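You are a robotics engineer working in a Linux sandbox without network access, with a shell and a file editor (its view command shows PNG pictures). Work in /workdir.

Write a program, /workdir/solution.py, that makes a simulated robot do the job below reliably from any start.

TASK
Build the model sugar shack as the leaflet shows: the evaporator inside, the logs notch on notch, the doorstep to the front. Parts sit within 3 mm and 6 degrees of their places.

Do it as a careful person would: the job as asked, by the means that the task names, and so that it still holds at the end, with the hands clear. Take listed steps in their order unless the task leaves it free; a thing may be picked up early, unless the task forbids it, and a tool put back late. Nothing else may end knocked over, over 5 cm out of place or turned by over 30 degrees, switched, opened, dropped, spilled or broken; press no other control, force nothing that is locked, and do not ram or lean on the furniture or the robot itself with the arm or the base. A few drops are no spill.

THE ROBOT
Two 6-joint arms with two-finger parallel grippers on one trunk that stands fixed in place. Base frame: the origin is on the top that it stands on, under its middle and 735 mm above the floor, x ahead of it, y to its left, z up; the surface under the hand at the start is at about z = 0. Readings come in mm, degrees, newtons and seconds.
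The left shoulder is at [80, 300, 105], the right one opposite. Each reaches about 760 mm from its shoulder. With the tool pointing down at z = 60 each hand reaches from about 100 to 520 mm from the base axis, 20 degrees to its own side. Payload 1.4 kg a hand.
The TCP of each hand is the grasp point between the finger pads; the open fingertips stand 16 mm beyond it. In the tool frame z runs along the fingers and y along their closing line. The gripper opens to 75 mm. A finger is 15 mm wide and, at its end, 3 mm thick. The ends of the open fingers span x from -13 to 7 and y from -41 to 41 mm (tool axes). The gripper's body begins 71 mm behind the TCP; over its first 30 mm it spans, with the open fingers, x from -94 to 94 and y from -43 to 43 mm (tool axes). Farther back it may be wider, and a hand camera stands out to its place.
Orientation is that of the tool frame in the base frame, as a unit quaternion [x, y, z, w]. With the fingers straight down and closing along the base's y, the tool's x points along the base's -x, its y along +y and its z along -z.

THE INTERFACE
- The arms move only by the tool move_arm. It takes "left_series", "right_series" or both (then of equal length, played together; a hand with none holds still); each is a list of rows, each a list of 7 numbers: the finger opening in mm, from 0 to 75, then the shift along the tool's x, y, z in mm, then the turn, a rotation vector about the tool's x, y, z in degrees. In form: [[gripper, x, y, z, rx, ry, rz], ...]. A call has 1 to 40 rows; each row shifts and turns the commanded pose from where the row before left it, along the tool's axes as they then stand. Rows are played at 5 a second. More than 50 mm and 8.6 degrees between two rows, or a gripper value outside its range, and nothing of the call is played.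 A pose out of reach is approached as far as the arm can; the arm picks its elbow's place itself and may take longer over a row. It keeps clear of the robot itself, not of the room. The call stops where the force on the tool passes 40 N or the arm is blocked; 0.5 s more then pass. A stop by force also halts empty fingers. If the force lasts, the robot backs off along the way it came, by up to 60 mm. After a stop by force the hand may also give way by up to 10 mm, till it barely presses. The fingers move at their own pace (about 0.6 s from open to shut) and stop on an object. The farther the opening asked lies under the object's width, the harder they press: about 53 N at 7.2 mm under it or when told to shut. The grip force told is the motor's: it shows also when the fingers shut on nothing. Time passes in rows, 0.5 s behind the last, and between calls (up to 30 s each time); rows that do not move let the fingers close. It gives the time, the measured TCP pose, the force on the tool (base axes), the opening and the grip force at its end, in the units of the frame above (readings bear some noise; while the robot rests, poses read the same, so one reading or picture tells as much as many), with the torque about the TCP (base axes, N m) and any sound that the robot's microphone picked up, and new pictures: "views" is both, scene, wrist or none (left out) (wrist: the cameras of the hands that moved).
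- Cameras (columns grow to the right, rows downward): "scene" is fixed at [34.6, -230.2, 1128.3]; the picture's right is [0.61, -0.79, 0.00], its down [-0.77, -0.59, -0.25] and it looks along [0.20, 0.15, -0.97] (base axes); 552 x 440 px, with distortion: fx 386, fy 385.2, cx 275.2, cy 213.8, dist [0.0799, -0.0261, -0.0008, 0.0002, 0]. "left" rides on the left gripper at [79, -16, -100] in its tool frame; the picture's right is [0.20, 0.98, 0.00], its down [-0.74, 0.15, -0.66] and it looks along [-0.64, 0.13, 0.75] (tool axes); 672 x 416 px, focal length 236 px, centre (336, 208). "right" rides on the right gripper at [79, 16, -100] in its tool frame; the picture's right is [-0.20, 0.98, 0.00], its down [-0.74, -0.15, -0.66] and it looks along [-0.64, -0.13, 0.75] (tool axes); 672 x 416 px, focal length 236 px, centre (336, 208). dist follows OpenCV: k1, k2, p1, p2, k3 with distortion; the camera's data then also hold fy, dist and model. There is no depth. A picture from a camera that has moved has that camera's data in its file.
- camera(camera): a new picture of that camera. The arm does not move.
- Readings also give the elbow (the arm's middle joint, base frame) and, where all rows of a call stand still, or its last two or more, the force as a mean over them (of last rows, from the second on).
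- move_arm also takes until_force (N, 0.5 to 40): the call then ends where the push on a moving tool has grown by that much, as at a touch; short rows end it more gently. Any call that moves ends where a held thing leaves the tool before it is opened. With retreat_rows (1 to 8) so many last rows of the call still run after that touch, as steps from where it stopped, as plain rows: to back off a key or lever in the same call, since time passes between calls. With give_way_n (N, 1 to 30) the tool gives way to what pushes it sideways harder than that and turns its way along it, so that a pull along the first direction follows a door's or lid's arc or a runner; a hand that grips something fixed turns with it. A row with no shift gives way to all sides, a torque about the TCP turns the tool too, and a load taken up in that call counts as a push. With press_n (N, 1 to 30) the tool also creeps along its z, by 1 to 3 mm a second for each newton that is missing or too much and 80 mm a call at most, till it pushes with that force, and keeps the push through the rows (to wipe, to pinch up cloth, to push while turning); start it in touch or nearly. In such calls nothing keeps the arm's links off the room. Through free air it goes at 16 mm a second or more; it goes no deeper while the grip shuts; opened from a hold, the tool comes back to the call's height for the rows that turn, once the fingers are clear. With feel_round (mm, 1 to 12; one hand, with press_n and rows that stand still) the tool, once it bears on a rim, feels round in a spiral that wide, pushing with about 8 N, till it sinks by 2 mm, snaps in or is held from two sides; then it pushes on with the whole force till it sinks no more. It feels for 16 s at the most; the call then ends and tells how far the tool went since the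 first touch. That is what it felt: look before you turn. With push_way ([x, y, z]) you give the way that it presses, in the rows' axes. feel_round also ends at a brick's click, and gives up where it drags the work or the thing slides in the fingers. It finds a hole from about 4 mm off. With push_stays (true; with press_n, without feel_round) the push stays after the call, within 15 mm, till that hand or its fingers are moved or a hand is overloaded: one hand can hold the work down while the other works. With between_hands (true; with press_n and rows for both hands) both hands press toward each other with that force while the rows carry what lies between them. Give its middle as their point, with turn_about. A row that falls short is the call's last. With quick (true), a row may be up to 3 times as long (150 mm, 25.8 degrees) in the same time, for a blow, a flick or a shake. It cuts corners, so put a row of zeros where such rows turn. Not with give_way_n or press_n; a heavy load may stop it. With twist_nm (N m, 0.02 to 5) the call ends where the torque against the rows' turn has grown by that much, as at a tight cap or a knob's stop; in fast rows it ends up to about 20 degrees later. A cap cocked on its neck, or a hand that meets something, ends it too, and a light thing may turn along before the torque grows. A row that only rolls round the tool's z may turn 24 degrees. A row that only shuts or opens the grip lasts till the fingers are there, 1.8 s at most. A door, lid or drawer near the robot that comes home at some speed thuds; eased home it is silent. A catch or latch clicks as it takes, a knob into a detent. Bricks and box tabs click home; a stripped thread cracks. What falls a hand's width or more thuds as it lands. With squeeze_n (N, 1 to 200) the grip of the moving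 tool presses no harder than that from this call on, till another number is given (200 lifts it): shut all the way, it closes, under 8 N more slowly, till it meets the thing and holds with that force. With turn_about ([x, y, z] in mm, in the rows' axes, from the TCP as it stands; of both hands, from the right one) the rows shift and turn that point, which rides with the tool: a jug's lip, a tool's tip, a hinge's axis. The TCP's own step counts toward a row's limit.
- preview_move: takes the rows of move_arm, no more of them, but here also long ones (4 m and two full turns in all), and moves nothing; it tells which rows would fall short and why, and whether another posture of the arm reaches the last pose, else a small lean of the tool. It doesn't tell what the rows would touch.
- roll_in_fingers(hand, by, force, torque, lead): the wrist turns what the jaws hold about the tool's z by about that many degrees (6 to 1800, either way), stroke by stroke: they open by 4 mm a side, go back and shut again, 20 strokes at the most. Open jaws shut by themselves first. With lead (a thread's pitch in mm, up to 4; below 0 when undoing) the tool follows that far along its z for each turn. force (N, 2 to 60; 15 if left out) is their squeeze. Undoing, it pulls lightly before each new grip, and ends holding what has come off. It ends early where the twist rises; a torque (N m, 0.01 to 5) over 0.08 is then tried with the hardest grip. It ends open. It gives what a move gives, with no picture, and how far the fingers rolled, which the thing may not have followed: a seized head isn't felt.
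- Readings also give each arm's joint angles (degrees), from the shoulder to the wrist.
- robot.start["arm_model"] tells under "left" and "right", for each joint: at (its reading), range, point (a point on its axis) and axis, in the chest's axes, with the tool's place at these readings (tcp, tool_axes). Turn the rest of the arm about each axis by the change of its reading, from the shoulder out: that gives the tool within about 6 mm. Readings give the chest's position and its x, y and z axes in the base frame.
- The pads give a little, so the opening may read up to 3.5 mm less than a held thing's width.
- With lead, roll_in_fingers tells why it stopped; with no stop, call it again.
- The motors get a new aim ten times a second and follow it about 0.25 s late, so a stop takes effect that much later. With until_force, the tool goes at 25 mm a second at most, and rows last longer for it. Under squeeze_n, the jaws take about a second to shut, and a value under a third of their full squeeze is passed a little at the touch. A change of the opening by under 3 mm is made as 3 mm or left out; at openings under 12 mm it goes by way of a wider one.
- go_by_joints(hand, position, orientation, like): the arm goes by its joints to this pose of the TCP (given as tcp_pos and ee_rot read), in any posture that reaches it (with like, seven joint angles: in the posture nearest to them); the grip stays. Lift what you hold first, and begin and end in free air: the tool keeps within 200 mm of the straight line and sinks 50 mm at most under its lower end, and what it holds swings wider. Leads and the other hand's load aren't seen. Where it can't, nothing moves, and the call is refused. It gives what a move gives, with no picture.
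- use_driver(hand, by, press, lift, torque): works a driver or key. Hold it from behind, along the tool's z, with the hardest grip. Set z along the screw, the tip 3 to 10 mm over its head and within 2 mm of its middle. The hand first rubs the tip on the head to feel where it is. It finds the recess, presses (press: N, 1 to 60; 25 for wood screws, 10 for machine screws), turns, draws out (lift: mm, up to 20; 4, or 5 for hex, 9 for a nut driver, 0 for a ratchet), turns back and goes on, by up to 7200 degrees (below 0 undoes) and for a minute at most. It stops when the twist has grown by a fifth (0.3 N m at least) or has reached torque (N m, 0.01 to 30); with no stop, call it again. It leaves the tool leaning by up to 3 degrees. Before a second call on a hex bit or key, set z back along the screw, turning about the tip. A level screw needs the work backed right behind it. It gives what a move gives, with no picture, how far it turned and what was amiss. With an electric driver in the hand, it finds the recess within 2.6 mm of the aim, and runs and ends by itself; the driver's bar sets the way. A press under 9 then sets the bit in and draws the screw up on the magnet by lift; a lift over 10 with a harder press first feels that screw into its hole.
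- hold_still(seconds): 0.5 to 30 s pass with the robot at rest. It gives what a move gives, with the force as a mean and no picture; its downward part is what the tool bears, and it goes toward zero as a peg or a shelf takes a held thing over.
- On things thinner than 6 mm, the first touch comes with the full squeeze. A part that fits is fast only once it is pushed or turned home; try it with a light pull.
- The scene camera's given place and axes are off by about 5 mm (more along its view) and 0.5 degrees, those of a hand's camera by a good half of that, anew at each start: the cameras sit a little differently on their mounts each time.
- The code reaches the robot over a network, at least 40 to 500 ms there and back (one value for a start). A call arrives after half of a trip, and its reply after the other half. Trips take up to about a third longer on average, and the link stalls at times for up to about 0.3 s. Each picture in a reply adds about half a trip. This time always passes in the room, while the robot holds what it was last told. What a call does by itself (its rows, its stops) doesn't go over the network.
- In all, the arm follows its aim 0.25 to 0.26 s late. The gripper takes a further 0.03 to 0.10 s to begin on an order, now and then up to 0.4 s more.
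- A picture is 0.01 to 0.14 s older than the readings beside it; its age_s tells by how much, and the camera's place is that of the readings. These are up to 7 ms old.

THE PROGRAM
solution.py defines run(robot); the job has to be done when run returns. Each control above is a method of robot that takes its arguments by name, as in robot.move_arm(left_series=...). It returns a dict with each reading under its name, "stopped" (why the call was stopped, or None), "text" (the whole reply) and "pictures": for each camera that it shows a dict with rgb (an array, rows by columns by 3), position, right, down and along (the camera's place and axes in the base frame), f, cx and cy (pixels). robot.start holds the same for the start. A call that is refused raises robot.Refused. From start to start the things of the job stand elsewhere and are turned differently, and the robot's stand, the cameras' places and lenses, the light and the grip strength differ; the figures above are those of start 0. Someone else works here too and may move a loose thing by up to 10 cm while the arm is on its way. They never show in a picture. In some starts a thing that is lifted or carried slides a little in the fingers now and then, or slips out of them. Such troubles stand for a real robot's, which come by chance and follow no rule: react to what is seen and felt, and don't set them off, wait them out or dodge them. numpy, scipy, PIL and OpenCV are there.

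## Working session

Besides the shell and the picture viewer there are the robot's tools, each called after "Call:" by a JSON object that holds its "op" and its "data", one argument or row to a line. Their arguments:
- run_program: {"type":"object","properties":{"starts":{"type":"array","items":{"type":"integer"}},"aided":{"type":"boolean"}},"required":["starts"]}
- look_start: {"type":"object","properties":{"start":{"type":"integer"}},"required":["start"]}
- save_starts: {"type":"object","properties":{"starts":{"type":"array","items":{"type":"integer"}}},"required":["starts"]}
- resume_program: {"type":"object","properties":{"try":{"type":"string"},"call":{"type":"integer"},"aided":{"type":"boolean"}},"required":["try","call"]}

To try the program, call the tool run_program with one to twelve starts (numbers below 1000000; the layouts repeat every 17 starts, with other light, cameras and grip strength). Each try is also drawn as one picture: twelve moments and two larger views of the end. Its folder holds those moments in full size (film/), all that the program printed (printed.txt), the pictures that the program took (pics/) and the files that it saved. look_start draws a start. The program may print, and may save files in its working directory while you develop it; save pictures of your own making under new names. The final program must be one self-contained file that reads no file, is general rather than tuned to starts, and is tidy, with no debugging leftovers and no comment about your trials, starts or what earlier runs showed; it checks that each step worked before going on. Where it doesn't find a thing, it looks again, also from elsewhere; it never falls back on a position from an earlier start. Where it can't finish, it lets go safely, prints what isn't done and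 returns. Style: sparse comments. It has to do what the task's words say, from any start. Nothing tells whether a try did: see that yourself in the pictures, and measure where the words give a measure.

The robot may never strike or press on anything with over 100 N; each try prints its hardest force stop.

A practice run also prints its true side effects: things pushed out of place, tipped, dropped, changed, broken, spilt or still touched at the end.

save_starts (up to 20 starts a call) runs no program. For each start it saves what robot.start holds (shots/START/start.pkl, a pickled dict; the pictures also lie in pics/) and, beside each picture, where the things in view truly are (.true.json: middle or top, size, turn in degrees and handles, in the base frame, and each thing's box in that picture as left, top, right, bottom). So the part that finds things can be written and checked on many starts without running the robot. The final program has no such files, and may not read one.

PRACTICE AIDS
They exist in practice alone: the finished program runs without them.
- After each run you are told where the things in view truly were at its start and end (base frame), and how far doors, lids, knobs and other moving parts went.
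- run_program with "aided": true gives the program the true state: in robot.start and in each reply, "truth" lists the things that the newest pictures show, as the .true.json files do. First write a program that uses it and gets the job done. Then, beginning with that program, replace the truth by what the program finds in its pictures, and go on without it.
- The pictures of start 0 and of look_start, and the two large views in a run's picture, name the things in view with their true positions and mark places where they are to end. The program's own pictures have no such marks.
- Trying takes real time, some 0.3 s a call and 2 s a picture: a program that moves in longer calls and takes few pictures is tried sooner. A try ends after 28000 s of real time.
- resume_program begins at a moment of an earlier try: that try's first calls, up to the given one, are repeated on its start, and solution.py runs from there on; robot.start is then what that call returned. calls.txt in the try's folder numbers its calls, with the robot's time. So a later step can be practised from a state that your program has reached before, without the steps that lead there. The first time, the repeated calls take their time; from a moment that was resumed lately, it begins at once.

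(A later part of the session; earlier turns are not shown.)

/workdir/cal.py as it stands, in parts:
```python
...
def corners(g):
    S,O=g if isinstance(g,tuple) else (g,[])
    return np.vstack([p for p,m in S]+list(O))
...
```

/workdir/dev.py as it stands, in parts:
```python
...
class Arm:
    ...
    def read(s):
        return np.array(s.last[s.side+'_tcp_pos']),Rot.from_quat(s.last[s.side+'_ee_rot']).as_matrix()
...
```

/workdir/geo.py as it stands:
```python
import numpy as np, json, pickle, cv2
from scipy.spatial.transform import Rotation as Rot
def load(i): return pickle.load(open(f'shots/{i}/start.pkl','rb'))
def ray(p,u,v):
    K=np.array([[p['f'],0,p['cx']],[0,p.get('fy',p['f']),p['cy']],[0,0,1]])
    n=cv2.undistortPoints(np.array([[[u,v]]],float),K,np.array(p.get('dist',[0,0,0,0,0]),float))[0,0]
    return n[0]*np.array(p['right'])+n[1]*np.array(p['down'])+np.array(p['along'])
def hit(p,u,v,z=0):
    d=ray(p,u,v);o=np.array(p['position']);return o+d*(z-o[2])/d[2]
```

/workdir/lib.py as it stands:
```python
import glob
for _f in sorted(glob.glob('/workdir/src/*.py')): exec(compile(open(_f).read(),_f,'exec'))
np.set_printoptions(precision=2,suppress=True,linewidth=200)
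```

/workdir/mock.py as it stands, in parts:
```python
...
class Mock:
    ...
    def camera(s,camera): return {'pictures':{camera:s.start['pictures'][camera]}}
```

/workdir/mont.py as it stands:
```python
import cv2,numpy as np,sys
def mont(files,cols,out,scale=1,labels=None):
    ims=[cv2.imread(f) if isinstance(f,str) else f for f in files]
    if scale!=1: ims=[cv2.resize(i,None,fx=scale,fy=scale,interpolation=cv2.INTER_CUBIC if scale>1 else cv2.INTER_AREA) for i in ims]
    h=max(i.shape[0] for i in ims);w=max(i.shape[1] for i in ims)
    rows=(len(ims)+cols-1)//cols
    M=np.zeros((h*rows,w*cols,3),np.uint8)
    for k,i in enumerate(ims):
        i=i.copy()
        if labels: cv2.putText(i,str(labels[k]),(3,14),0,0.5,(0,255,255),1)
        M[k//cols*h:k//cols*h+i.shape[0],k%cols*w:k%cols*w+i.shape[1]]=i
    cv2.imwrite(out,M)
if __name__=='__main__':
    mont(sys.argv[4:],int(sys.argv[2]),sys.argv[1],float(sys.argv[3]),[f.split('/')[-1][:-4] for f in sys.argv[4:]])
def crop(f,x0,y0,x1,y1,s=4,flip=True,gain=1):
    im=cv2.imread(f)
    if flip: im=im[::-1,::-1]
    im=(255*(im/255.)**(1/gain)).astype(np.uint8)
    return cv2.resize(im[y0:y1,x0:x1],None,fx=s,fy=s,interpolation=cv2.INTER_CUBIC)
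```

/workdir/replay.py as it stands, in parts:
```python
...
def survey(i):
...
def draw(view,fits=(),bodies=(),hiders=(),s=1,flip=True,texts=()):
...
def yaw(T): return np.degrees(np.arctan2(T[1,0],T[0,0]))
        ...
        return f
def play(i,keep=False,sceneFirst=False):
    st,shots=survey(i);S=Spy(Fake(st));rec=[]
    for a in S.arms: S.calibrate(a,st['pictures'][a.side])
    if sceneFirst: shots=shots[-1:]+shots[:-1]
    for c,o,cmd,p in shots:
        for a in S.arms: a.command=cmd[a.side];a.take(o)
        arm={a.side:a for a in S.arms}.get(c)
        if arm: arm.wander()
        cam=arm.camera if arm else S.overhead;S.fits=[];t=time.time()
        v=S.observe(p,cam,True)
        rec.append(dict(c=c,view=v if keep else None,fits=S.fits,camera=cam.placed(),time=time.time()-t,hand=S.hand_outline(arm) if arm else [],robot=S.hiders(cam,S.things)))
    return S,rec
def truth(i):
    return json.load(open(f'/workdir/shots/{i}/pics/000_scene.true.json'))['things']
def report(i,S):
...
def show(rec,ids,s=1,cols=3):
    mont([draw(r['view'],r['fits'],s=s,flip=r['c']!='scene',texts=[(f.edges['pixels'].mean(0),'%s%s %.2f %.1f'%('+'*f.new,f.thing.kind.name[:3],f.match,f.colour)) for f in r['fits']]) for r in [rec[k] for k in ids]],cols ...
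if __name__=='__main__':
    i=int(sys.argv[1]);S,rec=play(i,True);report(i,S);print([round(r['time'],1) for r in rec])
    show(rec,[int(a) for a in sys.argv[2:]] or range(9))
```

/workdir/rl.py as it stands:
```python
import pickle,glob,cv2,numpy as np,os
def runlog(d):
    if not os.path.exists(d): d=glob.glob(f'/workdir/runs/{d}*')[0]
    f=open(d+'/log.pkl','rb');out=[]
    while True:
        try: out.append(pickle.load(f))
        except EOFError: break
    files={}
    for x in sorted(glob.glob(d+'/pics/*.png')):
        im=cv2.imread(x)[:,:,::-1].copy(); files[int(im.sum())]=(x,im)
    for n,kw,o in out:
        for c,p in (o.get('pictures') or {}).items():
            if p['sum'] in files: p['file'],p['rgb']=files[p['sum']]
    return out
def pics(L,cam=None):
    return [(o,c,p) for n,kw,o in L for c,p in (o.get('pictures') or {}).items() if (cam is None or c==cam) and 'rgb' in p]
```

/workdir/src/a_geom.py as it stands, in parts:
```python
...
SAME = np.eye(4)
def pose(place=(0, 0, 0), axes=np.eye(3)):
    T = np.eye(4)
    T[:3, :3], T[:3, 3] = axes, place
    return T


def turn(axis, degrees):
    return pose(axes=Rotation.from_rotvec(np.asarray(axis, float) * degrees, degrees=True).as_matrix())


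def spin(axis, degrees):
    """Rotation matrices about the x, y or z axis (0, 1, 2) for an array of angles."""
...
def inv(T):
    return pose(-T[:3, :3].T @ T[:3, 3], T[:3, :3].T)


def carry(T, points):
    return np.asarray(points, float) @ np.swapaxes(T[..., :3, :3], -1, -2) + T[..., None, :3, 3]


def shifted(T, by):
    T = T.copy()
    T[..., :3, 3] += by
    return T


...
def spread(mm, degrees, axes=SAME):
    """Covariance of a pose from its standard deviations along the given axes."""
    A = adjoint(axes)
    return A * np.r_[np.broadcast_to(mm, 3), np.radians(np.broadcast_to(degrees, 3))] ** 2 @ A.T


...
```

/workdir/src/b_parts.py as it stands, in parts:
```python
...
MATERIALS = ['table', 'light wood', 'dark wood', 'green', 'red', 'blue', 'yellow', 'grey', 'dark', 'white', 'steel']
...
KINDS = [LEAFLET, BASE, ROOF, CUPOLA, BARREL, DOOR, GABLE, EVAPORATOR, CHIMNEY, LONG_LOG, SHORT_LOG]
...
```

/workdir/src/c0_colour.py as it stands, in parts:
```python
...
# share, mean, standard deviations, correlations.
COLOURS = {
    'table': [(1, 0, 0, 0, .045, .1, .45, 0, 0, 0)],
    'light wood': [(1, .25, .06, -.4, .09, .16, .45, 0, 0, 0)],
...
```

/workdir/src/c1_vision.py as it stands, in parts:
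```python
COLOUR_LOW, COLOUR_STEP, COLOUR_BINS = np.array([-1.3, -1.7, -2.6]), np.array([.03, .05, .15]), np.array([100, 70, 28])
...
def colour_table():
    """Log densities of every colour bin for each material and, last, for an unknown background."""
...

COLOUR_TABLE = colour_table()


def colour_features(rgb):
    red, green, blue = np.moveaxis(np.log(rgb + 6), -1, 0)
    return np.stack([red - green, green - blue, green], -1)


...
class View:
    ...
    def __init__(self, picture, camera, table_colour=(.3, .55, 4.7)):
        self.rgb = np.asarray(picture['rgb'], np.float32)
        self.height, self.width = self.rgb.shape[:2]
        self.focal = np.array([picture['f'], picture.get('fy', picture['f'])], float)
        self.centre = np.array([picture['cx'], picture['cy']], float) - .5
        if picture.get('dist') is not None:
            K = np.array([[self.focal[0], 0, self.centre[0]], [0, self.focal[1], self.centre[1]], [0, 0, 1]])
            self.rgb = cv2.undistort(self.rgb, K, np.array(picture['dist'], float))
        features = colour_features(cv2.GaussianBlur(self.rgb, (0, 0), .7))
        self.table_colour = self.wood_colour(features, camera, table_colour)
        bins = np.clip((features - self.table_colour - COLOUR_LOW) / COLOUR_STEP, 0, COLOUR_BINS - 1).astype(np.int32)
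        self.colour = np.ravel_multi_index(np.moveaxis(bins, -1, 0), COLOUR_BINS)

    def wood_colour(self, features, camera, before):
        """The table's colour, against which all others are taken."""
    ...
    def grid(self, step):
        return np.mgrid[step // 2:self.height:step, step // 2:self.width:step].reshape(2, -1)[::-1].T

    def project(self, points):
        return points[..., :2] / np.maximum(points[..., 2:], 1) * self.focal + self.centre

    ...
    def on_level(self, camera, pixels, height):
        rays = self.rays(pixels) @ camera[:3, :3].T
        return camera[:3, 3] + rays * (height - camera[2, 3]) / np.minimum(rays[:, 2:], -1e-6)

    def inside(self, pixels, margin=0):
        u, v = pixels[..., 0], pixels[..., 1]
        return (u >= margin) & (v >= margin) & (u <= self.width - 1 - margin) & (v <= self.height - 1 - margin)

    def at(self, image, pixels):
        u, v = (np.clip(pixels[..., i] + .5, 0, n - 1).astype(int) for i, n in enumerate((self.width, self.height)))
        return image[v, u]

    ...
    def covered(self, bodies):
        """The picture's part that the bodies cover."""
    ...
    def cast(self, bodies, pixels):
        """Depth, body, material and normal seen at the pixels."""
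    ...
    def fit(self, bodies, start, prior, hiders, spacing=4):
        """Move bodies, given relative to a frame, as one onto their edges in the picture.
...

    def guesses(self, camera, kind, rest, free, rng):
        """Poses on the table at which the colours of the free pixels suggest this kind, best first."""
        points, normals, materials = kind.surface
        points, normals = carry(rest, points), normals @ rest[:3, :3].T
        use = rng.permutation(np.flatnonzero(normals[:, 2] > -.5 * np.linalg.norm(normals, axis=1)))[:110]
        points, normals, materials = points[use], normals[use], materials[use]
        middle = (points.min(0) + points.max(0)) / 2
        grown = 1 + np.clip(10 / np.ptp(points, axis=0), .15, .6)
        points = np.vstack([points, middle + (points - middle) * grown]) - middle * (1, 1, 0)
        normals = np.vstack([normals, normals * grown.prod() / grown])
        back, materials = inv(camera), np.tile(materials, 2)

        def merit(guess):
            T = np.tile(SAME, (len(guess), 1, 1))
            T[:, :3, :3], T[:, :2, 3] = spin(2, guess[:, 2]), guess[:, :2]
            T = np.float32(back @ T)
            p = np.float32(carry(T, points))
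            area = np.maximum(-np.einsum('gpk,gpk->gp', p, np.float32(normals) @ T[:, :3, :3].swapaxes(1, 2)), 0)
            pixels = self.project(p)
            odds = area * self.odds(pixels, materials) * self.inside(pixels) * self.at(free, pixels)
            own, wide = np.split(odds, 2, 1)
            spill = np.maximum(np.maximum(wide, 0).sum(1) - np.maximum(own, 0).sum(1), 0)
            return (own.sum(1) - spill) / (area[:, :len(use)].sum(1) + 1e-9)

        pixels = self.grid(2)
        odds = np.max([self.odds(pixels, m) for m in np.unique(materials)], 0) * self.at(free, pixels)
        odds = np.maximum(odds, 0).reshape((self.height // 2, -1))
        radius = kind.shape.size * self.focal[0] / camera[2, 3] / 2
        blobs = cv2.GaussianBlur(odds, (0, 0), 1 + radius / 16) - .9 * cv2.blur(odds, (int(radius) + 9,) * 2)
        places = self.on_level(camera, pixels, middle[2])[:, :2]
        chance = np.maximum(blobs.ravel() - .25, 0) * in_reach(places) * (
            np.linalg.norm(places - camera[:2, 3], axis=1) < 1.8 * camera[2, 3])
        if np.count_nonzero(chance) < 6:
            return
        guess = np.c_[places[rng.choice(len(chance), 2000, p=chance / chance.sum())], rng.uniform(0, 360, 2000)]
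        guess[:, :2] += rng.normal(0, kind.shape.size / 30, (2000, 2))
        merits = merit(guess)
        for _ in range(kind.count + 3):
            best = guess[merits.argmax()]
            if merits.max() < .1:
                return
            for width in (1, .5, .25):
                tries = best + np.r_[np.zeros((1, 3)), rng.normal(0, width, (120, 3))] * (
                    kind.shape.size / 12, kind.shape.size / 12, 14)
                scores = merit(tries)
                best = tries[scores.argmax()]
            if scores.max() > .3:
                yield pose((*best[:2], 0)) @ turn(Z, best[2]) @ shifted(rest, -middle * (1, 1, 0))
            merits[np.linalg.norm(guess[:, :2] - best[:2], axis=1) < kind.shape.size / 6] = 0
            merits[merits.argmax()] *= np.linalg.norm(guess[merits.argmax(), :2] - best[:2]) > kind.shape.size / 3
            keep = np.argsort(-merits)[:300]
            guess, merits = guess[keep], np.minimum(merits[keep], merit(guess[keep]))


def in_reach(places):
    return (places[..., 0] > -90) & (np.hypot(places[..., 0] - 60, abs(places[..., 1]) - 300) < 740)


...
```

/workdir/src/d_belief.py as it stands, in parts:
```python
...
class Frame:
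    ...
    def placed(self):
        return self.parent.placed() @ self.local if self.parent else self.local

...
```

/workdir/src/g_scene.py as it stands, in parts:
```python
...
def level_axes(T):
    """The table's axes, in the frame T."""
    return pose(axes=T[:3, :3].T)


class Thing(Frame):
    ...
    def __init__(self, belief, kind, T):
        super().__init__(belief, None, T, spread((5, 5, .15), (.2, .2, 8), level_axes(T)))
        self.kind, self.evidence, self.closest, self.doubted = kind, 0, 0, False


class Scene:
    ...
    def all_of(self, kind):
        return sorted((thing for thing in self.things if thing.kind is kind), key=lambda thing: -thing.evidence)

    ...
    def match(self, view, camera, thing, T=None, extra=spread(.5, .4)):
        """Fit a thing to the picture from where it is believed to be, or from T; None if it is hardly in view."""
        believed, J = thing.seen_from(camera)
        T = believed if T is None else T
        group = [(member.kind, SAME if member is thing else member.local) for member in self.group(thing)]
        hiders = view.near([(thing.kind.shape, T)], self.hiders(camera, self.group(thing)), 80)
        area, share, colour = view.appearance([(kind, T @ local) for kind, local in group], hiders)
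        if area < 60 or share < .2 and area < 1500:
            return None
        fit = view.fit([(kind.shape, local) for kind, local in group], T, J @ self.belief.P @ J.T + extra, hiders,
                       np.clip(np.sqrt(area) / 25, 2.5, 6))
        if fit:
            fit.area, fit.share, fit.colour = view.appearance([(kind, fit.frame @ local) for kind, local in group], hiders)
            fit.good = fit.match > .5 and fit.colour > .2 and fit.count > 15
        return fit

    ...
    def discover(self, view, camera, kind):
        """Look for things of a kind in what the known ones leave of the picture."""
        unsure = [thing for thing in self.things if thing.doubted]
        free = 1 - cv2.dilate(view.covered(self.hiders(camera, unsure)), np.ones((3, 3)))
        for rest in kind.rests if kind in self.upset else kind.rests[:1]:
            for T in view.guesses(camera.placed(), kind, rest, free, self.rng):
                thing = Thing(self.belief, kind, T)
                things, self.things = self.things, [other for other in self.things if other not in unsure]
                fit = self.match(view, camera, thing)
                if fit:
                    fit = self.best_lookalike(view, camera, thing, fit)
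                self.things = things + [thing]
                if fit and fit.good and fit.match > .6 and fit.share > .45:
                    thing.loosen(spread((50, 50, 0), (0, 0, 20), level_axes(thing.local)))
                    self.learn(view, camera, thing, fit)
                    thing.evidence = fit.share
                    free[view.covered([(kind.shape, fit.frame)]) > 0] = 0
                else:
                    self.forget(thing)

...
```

View /workdir/view/f.png

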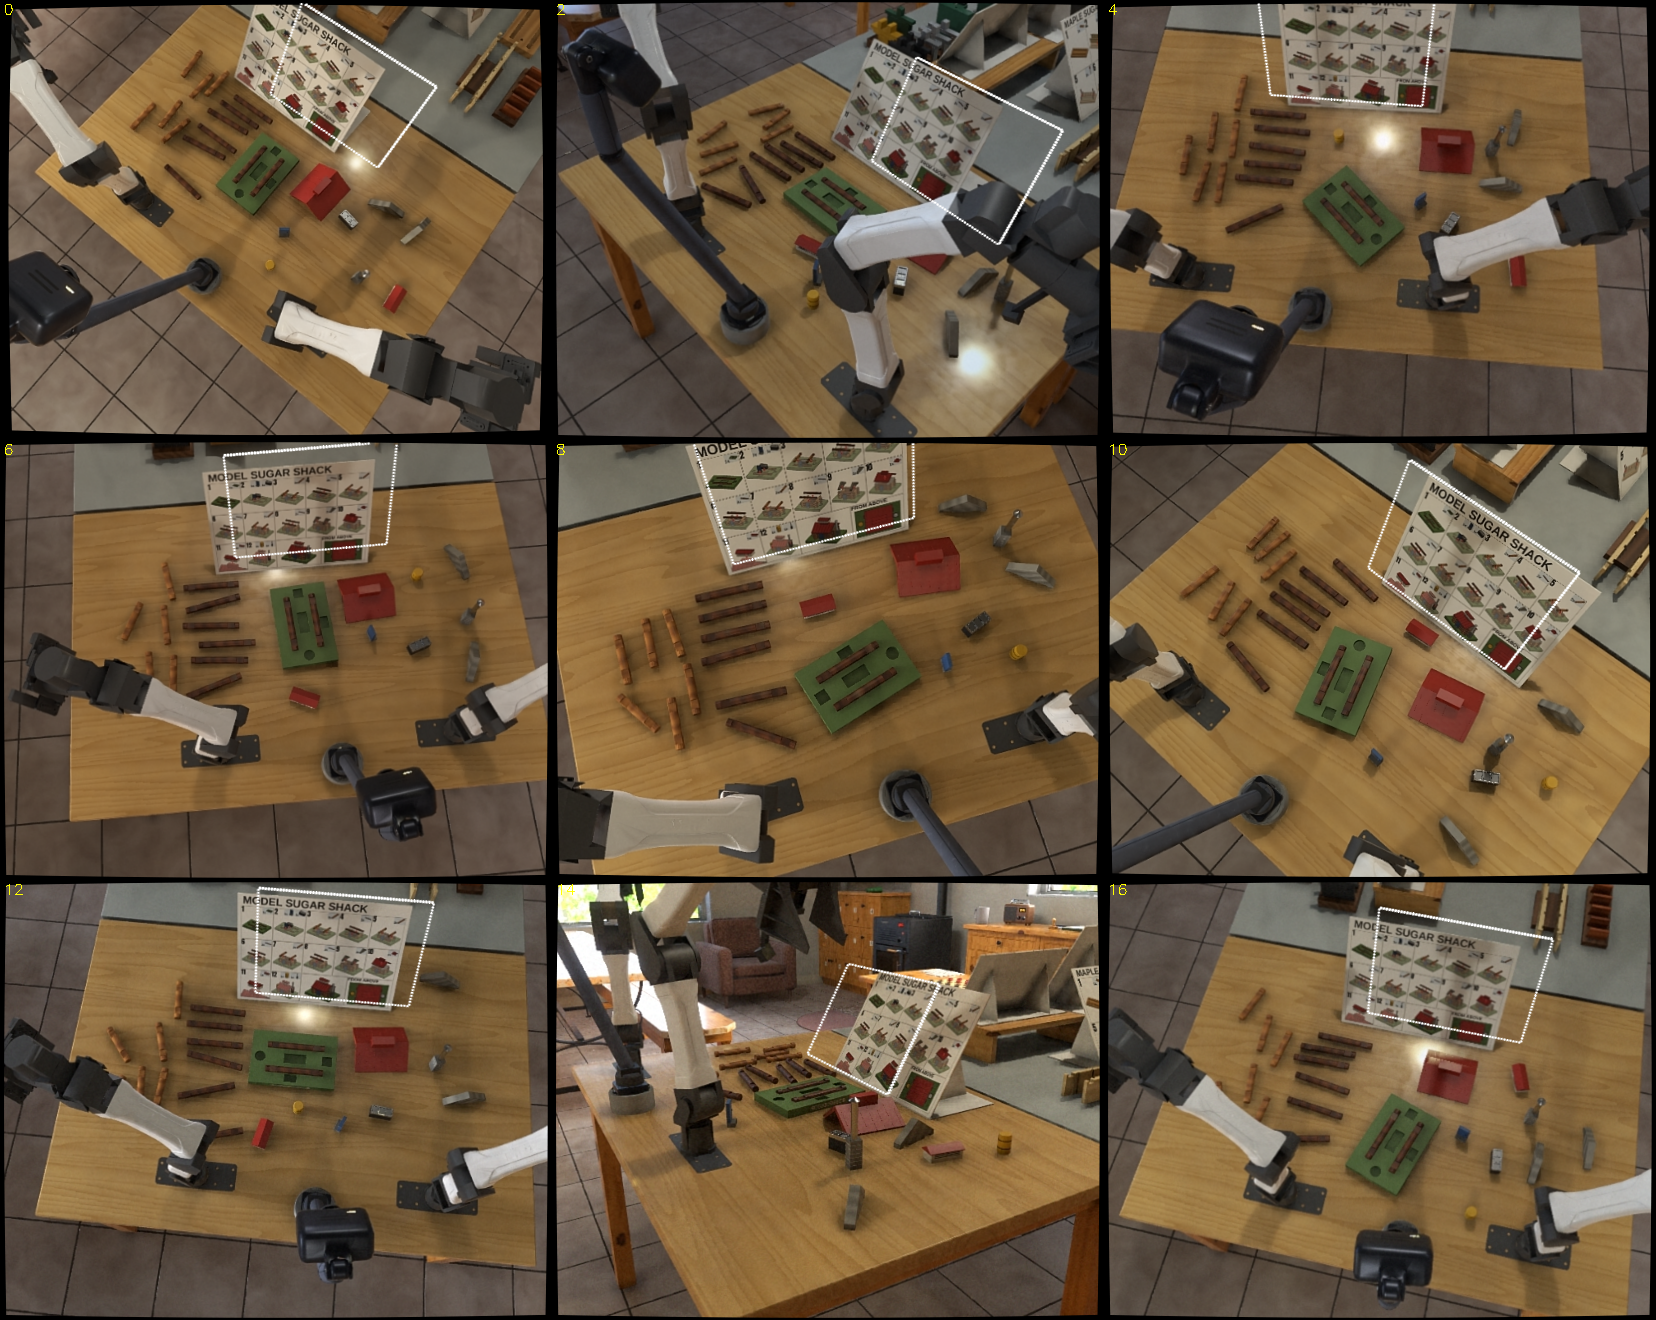

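```bash
cd /workdir && python3 - <<'E'
s=open('src/c1_vision.py').read()
a=s.index("    def guesses(self");b=s.index("def in_reach")
s=s[:a]+'''    def guesses(self, camera, kind, rest, free, rng):
        """Poses at which the free pixels show this kind's colours with bare table in front, best first."""
        points, normals, materials = kind.surface
        rest = shifted(rest, -carry(rest, points).mean(0) * (1, 1, 0))
        points, normals = carry(rest, points), normals @ rest[:3, :3].T
        use = rng.permutation(np.flatnonzero(normals[:, 2] > -.5 * np.linalg.norm(normals, axis=1)))[:110]
        points, normals, materials = points[use], np.float32(normals[use]), materials[use]
        size, top, back = kind.shape.size, points[:, 2].max(), inv(camera)
        border, outward = footprint(carry(rest, kind.shape.corners), 6 + size / 60)

        def merit(guess):
            T = np.tile(SAME, (len(guess), 1, 1))
            T[:, :3, :3], T[:, :2, 3] = spin(2, guess[:, 2]), guess[:, :2]
            T = np.float32(back @ T)
            eye = -np.einsum('gk,gkj->gj', T[:, :3, 3], T[:, :3, :3])
            area = np.maximum(eye @ normals.T - (points * normals).sum(1), 0)
            pixels = self.project(carry(T, points))
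            own = area * self.odds(pixels, materials) * self.inside(pixels) * self.at(free, pixels)
            pixels = self.project(carry(T, border))
            shown = (eye @ outward.T > -6 * camera[2, 3] / top) * self.inside(pixels) * self.at(free, pixels)
            bare = (shown * self.at(self.wood, pixels)).sum(1) / (shown.sum(1) + 1)
            return own.sum(1) / (area.sum(1) + 1e-9) * bare ** 2

        pixels = self.grid(2)
        odds = np.max([self.odds(pixels, m) for m in np.unique(materials)], 0) * self.at(free, pixels)
        radius = size * self.focal[0] / camera[2, 3] / 2
        blobs = cv2.GaussianBlur(np.maximum(odds, 0).reshape((self.height // 2, -1)), (0, 0), 1 + radius / 16).ravel()
        places = self.on_level(camera, pixels, points[:, 2].mean())[:, :2]
        chance = np.maximum(blobs - .25, 0) * self.at(cv2.blur(self.wood, (int(2 * radius) + 9,) * 2), pixels) ** 2
        chance = np.float64(chance) * in_reach(places) * (np.linalg.norm(places - camera[:2, 3], axis=1) < 2 * camera[2, 3])
        if np.count_nonzero(chance) < 6:
            return
        guess = np.c_[places[rng.choice(len(chance), 2500, p=chance / chance.sum())], rng.uniform(0, 360, 2500)]
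        guess[:, :2] += rng.normal(0, size / 30, (len(guess), 2))
        merits = merit(guess)
        for _ in range(kind.count + 3):
            keep = np.argsort(-merits)[:300]
            guess, merits = guess[keep], np.minimum(merits[keep], merit(guess[keep]))
            first = best = guess[merits.argmax()]
            if merits.max() < .1:
                return
            for width in (1, .6, .35, .2):
                tries = best + np.r_[np.zeros((1, 3)), rng.normal(0, width, (120, 3))] * (size / 12, size / 12, 14)
                scores = merit(tries)
                best = tries[scores.argmax()]
            if scores.max() > .25:
                yield pose((*best[:2], 0)) @ turn(Z, best[2]) @ rest
            for place in (first, best):
                merits[np.linalg.norm(guess[:, :2] - place[:2], axis=1) < size / 8] = 0


def footprint(corners, margin):
    """Points on the table round a lying shape, and their outward directions."""
    foot = corners[corners[:, 2] < 14, :2]
    foot = foot[ConvexHull(foot).vertices]
    sides = np.roll(foot, -1, 0) - foot
    length = np.linalg.norm(sides, axis=1)
    along = np.linspace(0, length.sum(), 28, endpoint=False)
    k = np.searchsorted(np.cumsum(length), along)
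    points = np.r_[foot[k] + sides[k] * (1 - (np.cumsum(length)[k] - along) / length[k])[:, None], foot]
    outward = (sides / length[:, None])[:, ::-1] * (1, -1)
    outward = np.r_[outward[k], np.roll(outward, 1, 0)]
    return np.c_[points + margin * outward, np.zeros(len(points))], np.c_[outward, np.zeros(len(points))]


'''+s[b:]
s=s.replace("""        self.colour = np.ravel_multi_index(np.moveaxis(bins, -1, 0), COLOUR_BINS)
""","""        self.colour = np.ravel_multi_index(np.moveaxis(bins, -1, 0), COLOUR_BINS)
        self.wood = WOOD[self.colour]
""")
s=s.replace("COLOUR_TABLE = colour_table()\n","COLOUR_TABLE = colour_table()\nWOOD = np.float32(COLOUR_TABLE[:, 0] > np.maximum(COLOUR_TABLE[:, 1:-1].max(1), 1))\n")
open('src/c1_vision.py','w').write(s)
s=open('src/g_scene.py').read()
s=s.replace("spread((5, 5, .15), (.2, .2, 8), level_axes(T))","spread((3 + kind.shape.size / 40,) * 2 + (.15,), (.2, .2, 8), level_axes(T))")
s=s.replace("fit.good = fit.match > .5 and","fit.good = fit.match > .68 and").replace("fit.match > .6 and fit.share > .45","fit.match > .78 and fit.share > .45")
open('src/g_scene.py','w').write(s)
s=open('replay.py').read()
s=s.replace("def play(i,keep=False,sceneFirst=False):","def play(i,keep=False,sceneFirst=True):")
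s=s.replace("show(rec,[int(a) for a in sys.argv[2:]] or range(9))","show(rec,[int(a) for a in sys.argv[2:]] or range(6))")
open('replay.py','w').write(s)
E
cat > all.py <<'E'
import os;os.environ['OMP_NUM_THREADS']='1';os.environ['OPENBLAS_NUM_THREADS']='1'
from replay import *
cv2.setNumThreads(1)
from multiprocessing import Pool
def f(i):
    S,rec=play(i);report(i,S)
    return [a.flaws for a in S.arms]
if __name__=='__main__':
    with Pool(2) as p: r=np.array(p.map(f,range(17),1))
    print(r.reshape(-1,12).mean(0),r.reshape(-1,12).std(0))
E
time python3 all.py
```

```text
0 leaf:4 base:5 roof:5,2!! cupo:5 barr:5 door:5 gabl:5,4,1!! evap:5 chim:2 long:5,5,5,5,5,4 shor:5,5,5,5,4,3 err [ 1.3  1.3 -0.2] max [41.  13.3  4.6]
1 leaf:4 base:5 roof:5 cupo:5 barr:5 door:5 gabl:4,4 evap:5 chim:!! long:5,5,5,5,5,5 shor:5,5,5,5,5,4 err [ 1.2 -4.4 -0.1] max [ 2.8 32.2  0.7]
2 leaf:3 base:5 roof:5 cupo:5 barr:4 door:5 gabl:5,4 evap:5 chim:!! long:5,5,5,5,5,5 shor:5,5,5,5,5,5 err [-8.4  4.8  0.8] max [6.5 3.5 0.4]
3 leaf:1,1!! base:5 roof:5 cupo:5 barr:5 door:5 gabl:3,2 evap:5 chim:!! long:5,5,5,5,5,5 shor:5,5,5,5,4,3 err [-7.3  7.   0.2] max [2.7 3.8 0.5]
4 leaf:2 base:5 roof:5 cupo:4 barr:5 door:5 gabl:5,3 evap:2 chim:3 long:5,5,5,5,5,5 shor:5,5,5,5,5,5 err [-3.4 10.4  0.3] max [1.5 2.5 0.6]
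5 leaf:4 base:5 roof:5 cupo:4 barr:4 door:5 gabl:4,1 evap:5 chim:5 long:5,5,5,5,5,5 shor:5,5,5,4,4,4,3!! err [-10.3   2.9   0.4] max [13.3 53.9  3.8]
6 leaf:3 base:5 roof:5 cupo:5 barr:2 door:2 gabl:5,5 evap:5 chim:3 long:5,5,5,5,5,3,3!! shor:5,5,5,5,5,5 err [-3.8 -6.9 -1.1] max [13.7  7.2  0.5]
7 leaf:4 base:5 roof:5 cupo:5 barr:5 door:5 gabl:3,1 evap:4 chim:1 long:5,5,5,5,5,4 shor:5,5,5,5,4,3 err [-22.2   8.4   1.6] max [46.3 34.7  0.7]
8 leaf:5 base:5 roof:5 cupo:5 barr:5 door:2 gabl:5,5 evap:5 chim:2 long:5,5,5,5,5,5 shor:5,5,5,5,5,5 err [ 3.3 -4.1 -0.5] max [6.  4.3 0.6]
9 leaf:2 base:5 roof:5 cupo:5 barr:5 door:3 gabl:5,4 evap:3 chim:3 long:5,5,5,5,5,5 shor:5,5,5,5,5,5 err [-7.4  7.6  0.5] max [4.  4.2 0.5]
10 leaf:3 base:5 roof:5 cupo:5 barr:1 door:5 gabl:5,5 evap:5 chim:!! long:5,5,5,5,5,5 shor:5,5,5,5,5,5 err [3.4 7.8 0.2] max [4.3 3.9 0.8]
11 leaf:!! base:5 roof:5 cupo:5 barr:5 door:5 gabl:5,4 evap:5 chim:!! long:5,5,5,5,5,3 shor:5,5,5,5,5,3 err [2.6 5.2 0.3] max [3.9 2.9 0.6]
12 leaf:!! base:5 roof:5 cupo:4 barr:5 door:5 gabl:5,5 evap:5 chim:5 long:5,5,5,5,5!! shor:5,5,5,5,5,2,2,1!! err [-2.9  0.6 -0.5] max [115.3  35.1   2.5]
13 leaf:3 base:5 roof:5 cupo:5 barr:5 door:5 gabl:5,3 evap:5 chim:5 long:5,5,5,5,5,5 shor:5,5,5,5,5,5 err [-0.2  0.9 -0.5] max [4.9 4.3 0.6]
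14 leaf:2 base:5 roof:5 cupo:4 barr:3 door:5 gabl:4,3 evap:5 chim:4 long:5,5,5,5,5,5 shor:5,5,5,5,4,3,1!! err [-1.5 -1.3 -0.3] max [3.3 1.8 0.7]
15 leaf:!! base:5 roof:5 cupo:5,3!! barr:4 door:5 gabl:5,5 evap:4 chim:5 long:5,5,5,5,5,5 shor:5,5,5,5,5,5 err [-1.4  3.8 -0.1] max [1.9 4.3 0.5]
16 leaf:3 base:5 roof:5,1!! cupo:5 barr:5 door:5 gabl:4,2 evap:5 chim:2 long:5,5,5,5,5,5 shor:5,5,5,5,5,5 err [-4.2 -3.6 -0.3] max [3.  2.3 0.7]
[-0.01  0.26 -0.07  0.44  0.08 -0.22  0.    0.04  0.04  0.48  1.    0.  ] [0.62 0.42 0.57 1.45 1.37 2.24 0.   0.02 0.01 0.12 0.24 0.  ]
real	1m20.282s
user	2m35.761s
sys	0m0.191s
```

```bash
cd /workdir && cat > train.py <<'E'
import os;os.environ['OMP_NUM_THREADS']='1';os.environ['OPENBLAS_NUM_THREADS']='1'
from replay import *
cv2.setNumThreads(1)
from multiprocessing import Pool
def collect(i):
    S,rec=play(i,True);out={m:[] for m in range(len(MATERIALS))};rng=np.random.default_rng(i)
    for r in rec:
        v=r['view'];F=colour_features(cv2.GaussianBlur(v.rgb,(0,0),.7))-v.table_colour;back=inv(r['camera'])
        best={}
        for f in r['fits']:
            if f.thing in S.things and f.thing.evidence>=2 and f.match>.8 and (f.thing not in best or f.score>best[f.thing].score): best[f.thing]=f
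        bodies=[(t.kind.shape,best[t].frame if t in best else back@t.placed()) for t in S.things];ok=np.array([t in best for t in S.things]+[False]*(len(r['robot'])+1))
        px=v.grid(2);d,b,m,n=v.cast(bodies+r['robot'],px);m=np.where(ok[b],m,-1).reshape(v.height//2,-1)
        f=F[px[:,1],px[:,0]];rob=cv2.dilate(v.covered(r['robot']),np.ones((9,9)))[px[:,1],px[:,0]]>0
        for k in range(1,len(MATERIALS)):
            sel=(cv2.erode(np.uint8(m==k),np.ones((2,2))).ravel()>0)&~rob
            for j in np.unique(b[sel]):
                idx=np.flatnonzero(sel&(b==j));out[k].append(f[rng.permutation(idx)[:60]])
        W=v.on_level(r['camera'],px,0);cov=cv2.dilate(v.covered(bodies+r['robot']),np.ones((13,13)))[px[:,1],px[:,0]]>0
        idx=np.flatnonzero(~cov&(W[:,0]>30)&(W[:,0]<520)&(abs(W[:,1])<400));out[0].append(f[rng.permutation(idx)[:300]])
    return {k:np.vstack(a) if a else np.zeros((0,3)) for k,a in out.items()}
def em(x,K,rng,nu=9):
    best=None
    for rep in range(4):
        mu=x[rng.choice(len(x),K)];C=np.array([np.cov(x.T)]*K);w=np.ones(K)/K
        for it in range(60):
            d=x[:,None]-mu;sq=np.einsum('nki,kij,nkj->nk',d,np.linalg.inv(C),d);p=w*(1+sq/nu)**-6/np.sqrt(np.linalg.det(C))
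            tot=p.sum(1,keepdims=True)+.05;r=p/tot;u=r*(nu+3)/(nu+sq);w=r.sum(0)/r.sum();mu=u.T@x/u.sum(0)[:,None]
            d=x[:,None]-mu;C=np.einsum('nk,nki,nkj->kij',u,d,d)/r.sum(0)[:,None,None]+np.diag([.015,.025,.1])**2
        L=np.log(tot).mean()
        if best is None or L>best[0]: best=(L,w,mu,C)
    return best
if __name__=='__main__':
    with Pool(2) as p: R=p.map(collect,range(17),1)
    pickle.dump(R,open('col.pkl','wb'))
    rng=np.random.default_rng(0);lines=[]
    f=lambda v:('%.2f'%v).replace('0.','.',1).rstrip('0').rstrip('.').replace('-.00','0') if abs(v)>=.005 and abs(v)<1 else ('%.2f'%v).rstrip('0').rstrip('.') if abs(v)>=1 else '0'
    g=lambda v:('%.3f'%v).replace('0.','.',1).rstrip('0')
    im=np.zeros((700,1000,3),np.uint8)
    for k,name in enumerate(MATERIALS):
        x=np.vstack([r[k][rng.permutation(len(r[k]))[:1200]] for r in R]);L,w,mu,C=em(x,3 if k in(0,10) else 2,rng)
        blobs=[]
        for j in np.argsort(-w):
            s=np.sqrt(np.diag(C[j]));c=C[j]/np.outer(s,s)
            blobs.append('('+', '.join([f(w[j]),*map(f,mu[j]),g(s[0]),g(s[1]),f(s[2]),f(c[0,1]),f(c[0,2]),f(c[1,2])])+')')
        lines.append(f"    '{name}': ["+(',\n'+' '*(len(name)+9)).join(blobs)+'],');print(name,len(x),round(L,2))
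    s=open('src/c0_colour.py').read();s=s[:s.index('COLOURS = {')]+'COLOURS = {\n'+'\n'.join(lines)+'\n}\n';open('src/c0_colour.py','w').write(s);print(s)
E
time python3 train.py && python3 all.py
```

```text
table 20400 7.73
light wood 20400 5.84
dark wood 20400 5.15
green 10620 6.61
red 15388 4.89
blue 3496 5.44
yellow 5533 5.14
grey 16249 5.58
dark 3974 5.03
white 6062 5.16
steel 7992 5.83
# ---------------------------------------------------------------- colours

# Per material, blobs of log(red / green), log(green / blue) and log(green), each less the table's:
# share, mean, standard deviations, correlations.
COLOURS = {
    'table': [(.79, 0, .01, -.01, .024, .045, .16, .43, -.35, -.14),
              (.19, 0, .01, -.01, .024, .045, .16, .43, -.35, -.14),
              (.02, -.08, -.2, .19, .059, .097, .24, .85, -.72, -.58)],
    'light wood': [(.87, .18, .05, -.35, .04, .089, .21, .54, -.52, -.25),
                   (.13, .23, .22, -.75, .058, .103, .25, .65, -.55, -.6)],
    'dark wood': [(.82, .13, -.23, -.75, .066, .083, .22, .73, -.44, -.38),
                  (.18, .13, -.03, -.9, .106, .113, .34, .43, -.6, -.54)],
    'green': [(.92, -.42, -.02, -.17, .028, .048, .19, -.37, -.15, -.01),
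              (.08, -.27, .15, -.77, .126, .153, .35, .03, -.1, -.78)],
    'red': [(.57, .73, -.3, -.86, .072, .06, .2, .38, -.38, -.48),
            (.43, .49, -.33, -.61, .142, .091, .25, .41, -.74, -.51)],
    'blue': [(.73, -.5, -.8, -.48, .086, .071, .21, .86, -.28, -.26),
             (.27, -.3, -.62, -.79, .085, .098, .3, .86, .31, .19)],
    'yellow': [(.64, .03, .6, .11, .028, .174, .17, .36, -.52, -.04),
               (.36, .14, .77, -.45, .051, .219, .26, .26, -.66, .16)],
    'grey': [(.87, -.16, -.34, -.31, .056, .084, .31, .85, -.59, -.48),
             (.13, -.36, -.69, -.72, .113, .122, .27, .89, -.47, -.55)],
    'dark': [(.68, -.01, -.12, -1.41, .051, .116, .27, .71, -.25, -.1),
             (.32, -.14, -.39, -1.08, .053, .083, .21, .77, -.04, .12)],
    'white': [(.62, -.19, -.4, .33, .029, .042, .24, .41, -.45, -.38),
              (.38, 0, -.23, -.44, .263, .109, .33, -.38, -.66, -.15)],
    'steel': [(.68, -.22, -.44, -.32, .03, .043, .37, .43, -.28, -.05),
              (.2, -.13, -.34, -.32, .062, .087, .2, .85, -.04, -.04),
              (.12, -.02, -.11, -.41, .041, .096, .16, .71, .05, .02)],
}

0 leaf:3,0!! base:5 roof:5 cupo:5 barr:5 door:5 gabl:5,4,1,1!! evap:5 chim:5 long:5,5,5,5,5,4 shor:5,5,5,5,4,4 err [-7.2  4.5  0.2] max [ 3.2 30.6  0.5]
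1 leaf:4 base:5 roof:5 cupo:5 barr:5 door:5 gabl:5,3 evap:5 chim:!! long:5,5,5,5,5,4 shor:5,5,5,5,5,4 err [ 5.9 -2.1  0.2] max [4.4 4.5 0.6]
2 leaf:4 base:5 roof:5 cupo:5 barr:4 door:5 gabl:5,4 evap:5 chim:!! long:5,5,5,5,5,5 shor:5,5,5,5,5,5 err [-3.8  1.8 -0. ] max [4.4 3.2 0.4]
3 leaf:4 base:5 roof:5 cupo:5 barr:5 door:5 gabl:4,3 evap:5 chim:5 long:5,5,5,5,5,5 shor:5,5,5,5,4,3 err [-5.8  2.1  0.1] max [2.2 3.2 0.6]
4 leaf:5 base:5 roof:5 cupo:4 barr:5 door:5 gabl:4,4 evap:2 chim:4 long:5,5,5,5,5,5 shor:5,5,5,5,5,5 err [0.7 9.9 0.7] max [4.8 2.9 0.7]
5 leaf:4 base:5 roof:5 cupo:4 barr:4 door:5 gabl:4,4 evap:5 chim:5 long:5,5,5,5,5,5,4!! shor:5,5,5,5,4,3 err [-7.2  5.6  0.2] max [2.7 4.7 0.9]
6 leaf:3 base:5 roof:5 cupo:5 barr:5 door:5 gabl:5,5 evap:5 chim:4,4!! long:5,5,5,5,5,5 shor:5,5,5,5,5,5,0!! err [ 0.2 -7.6 -1.2] max [15.3  7.1  0.4]
7 leaf:5 base:5 roof:5 cupo:5 barr:5 door:5 gabl:5!! evap:!! chim:3 long:5,5,5,5,5,5 shor:5,5,5,5,5,3 err [-6.8 -3.2 -0.1] max [233.7  15.8  26.8]
8 leaf:2 base:5 roof:5 cupo:5 barr:5 door:5 gabl:5,5 evap:5 chim:3 long:5,5,5,5,5,5 shor:5,5,5,5,5,5 err [-0.3 -2.7 -0.3] max [6.3 3.6 0.7]
9 leaf:2,1,1!! base:5 roof:5 cupo:5 barr:4 door:5 gabl:4,3 evap:4 chim:4 long:5,5,5,5,5,5 shor:5,5,5,5,5,5 err [-12.    8.4   0.8] max [8.3 4.2 0.6]
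10 leaf:5 base:5 roof:5 cupo:5 barr:3,0!! door:5 gabl:5,5 evap:5 chim:5 long:5,5,5,5,5,5 shor:5,5,5,5,5,5 err [10.9 11.8  0.6] max [8.6 5.1 0.8]
12 leaf:!! base:5 roof:5 cupo:5 barr:5 door:5 gabl:5,5 evap:5 chim:5 long:5,5,5,5,5,3,2!! shor:5,5,5,5,5,2 err [-1.4  3.6 -0.3] max [4.5 3.8 0.6]
11 leaf:1 base:5 roof:5 cupo:5 barr:5 door:5 gabl:5,4 evap:5 chim:!! long:5,5,5,5,5,3,2!! shor:5,5,5,5,5,3 err [3.1 5.6 0.3] max [4.4 2.4 0.6]
13 leaf:3 base:5 roof:5 cupo:5 barr:3,2,1!! door:5 gabl:5,3 evap:5 chim:5 long:5,5,5,5,5,5 shor:5,5,5,5,5,5 err [-1.2  7.2  0.4] max [7.  5.2 0.5]
14 leaf:2,1!! base:5 roof:5 cupo:5 barr:3 door:5 gabl:5,3 evap:5 chim:3 long:5,5,5,5,5,5 shor:5,5,5,5,4,3,1!! err [-2.3  0.2 -0.7] max [4.9 6.2 1.4]
16 leaf:4,1,1,0!! base:5 roof:5 cupo:5 barr:5 door:5 gabl:5,5 evap:5 chim:5 long:5,5,5,5,5,4,2!! shor:5,5,5,5,5,5,1!! err [15.1  3.3 -0.2] max [88.7 14.7 19.8]
15 leaf:3 base:5 roof:5 cupo:5 barr:4 door:5 gabl:5,4 evap:5 chim:2 long:5,5,5,5,5,5 shor:5,5,5,5,5,5 err [-2.2  2.1 -0.2] max [1.8 4.3 0.5]
[ 0.06  0.34 -0.04  0.41  0.12 -0.2   0.    0.04  0.04  0.48  1.03  0.  ] [0.54 0.46 0.57 1.49 1.41 2.28 0.   0.05 0.01 0.12 0.26 0.  ]
real	1m50.677s
user	3m20.688s
sys	0m6.441s
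```

```bash
cd /workdir && cat >> replay.py <<'E'
E
cat > crops.py <<'E'
"crops.py start x y [z]: the views of a place"
from replay import *
def crops(rec,P,n=6,R=70):
    out=[]
    for k,r in enumerate(rec):
        v=r['view'];p=carry(inv(r['camera']),[P])[0];px=v.project(p)
        if p[2]<30 or not v.inside(px,5) or v.at(v.covered(r['robot']),px): continue
        h=int(R*v.focal[0]/p[2]);s=130/h
        im=draw(v,r['fits'],s=s,flip=False);c=np.int32(px*s);im=cv2.copyMakeBorder(im,140,140,140,140,0)[c[1]+10:c[1]+270,c[0]+10:c[0]+270]
        if r['c']!='scene': im=im[::-1,::-1].copy()
        near=[f for f in r['fits'] if np.linalg.norm(f.edges['pixels'].mean(0)-px)<h]
        for j,t in enumerate([str(k)]+['%s%s m%.2f c%.1f s%.1f'%('+'*f.new,f.thing.kind.name[:3],f.match,f.colour,f.share) for f in near][:7]): cv2.putText(im,t,(2,12+12*j),0,.38,(255,255,255),1)
        out.append((p[2],k,im))
    out=sorted(sorted(out,key=lambda o:o[0])[:n],key=lambda o:o[1]);return [o[2] for o in out]+[np.zeros((260,260,3),np.uint8)]*(n-len(out))
if __name__=='__main__':
    ims=[];last=None
    for a in sys.argv[1:]:
        i,*P=a.split(',');i=int(i)
        if i!=last: S,rec=play(i,True);last=i
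        ims+=crops(rec,list(map(float,P)))
    mont(ims,6,'/workdir/view/f.png')
E
cat > lst.py <<'E'
from replay import *
for i in map(int,sys.argv[2:]):
    S,rec=play(i);print(i)
    for k in KINDS:
        if k.name[:3] in sys.argv[1]: print(' ',k.name,[(*t.placed()[:2,3].round().astype(int).tolist(),round(yaw(t.placed())),round(float(t.evidence),1),t.doubted) for t in S.all_of(k)],[(*map(round,t['centre'][:2]),round(t['yaw'])) for t in truth(i) if t['name']==k.name])
E
python3 lst.py chi,eva,gab,lea 1 7 6; python3 lst.py lon,lea 16 12; grep -i -h "chimney\|evap" runs/008_start[17]/*.txt | head
```

```text
1
  leaflet [(567, 141, -91, 3.8, False)] []
  gable [(208, -305, -62, 5.0, False), (630, -260, -6, 3.0, False)] [(200, -298, 118), (620, -255, -7)]
  evaporator [(238, -84, 29, 5.0, False)] []
  chimney [] []
7
  leaflet [(554, 30, -91, 5.0, False)] []
  gable [(649, -420, 38, 5.0, False)] [(422, -433, 65), (657, -413, 38)]
  evaporator [] []
  chimney [(241, -387, 83, 3.0, False)] []
6
  leaflet [(541, 61, -91, 3.0, False)] []
  gable [(221, -380, -108, 5.0, False), (509, -397, -70, 5.0, False)] [(524, -382, -69)]
  evaporator [(277, -247, 107, 5.0, False)] []
  chimney [(340, -387, 37, 4.5, False), (339, -388, 157, 3.7, False)] []
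16
  leaflet [(573, 72, -90, 3.6, False), (293, -539, 180, 1.3, False), (577, 72, -90, 0.6, True), (687, -541, 180, 0.2, True)] []
  long log [(306, 289, 83, 5.0, False), (440, 305, 91, 5.0, False), (378, 287, 82, 5.0, False), (514, 258, -92, 5.0, False), (476, 296, -89, 5.0, False), (510, 258, 84, 4.0, True), (435, 305, 95, 1.7, True)] [(202, 300, -77), (291, 285, -97), (363, 284, -98), (424, 302, -89), (460, 293, -89), (498, 255, -91)]
12
  leaflet [] []
  long log [(276, 307, 107, 5.0, False), (462, 309, 90, 5.0, False), (363, 297, 79, 5.0, False), (508, 306, -92, 5.0, False), (411, 302, 90, 5.0, False), (159, 273, -75, 3.1, False), (410, 240, -91, 2.2, False)] [(162, 269, -75), (278, 303, -73), (364, 293, -101), (412, 298, -90), (463, 306, -90), (509, 303, -92)]
```

```bash
cd /workdir && python3 - <<'E'
from replay import *
ims=[]
for i in (1,7):
    st,shots=survey(i);ims.append(cv2.resize(shots[-1][3]['rgb'][:,:,::-1],None,fx=1.4,fy=1.4,interpolation=cv2.INTER_CUBIC))
mont(ims,2,'/workdir/view/g.png')
E
python3 crops.py 7,420,-435,20 6,340,-387,60 16,440,305,9 12,410,260,9
```

```text
(no output)
```

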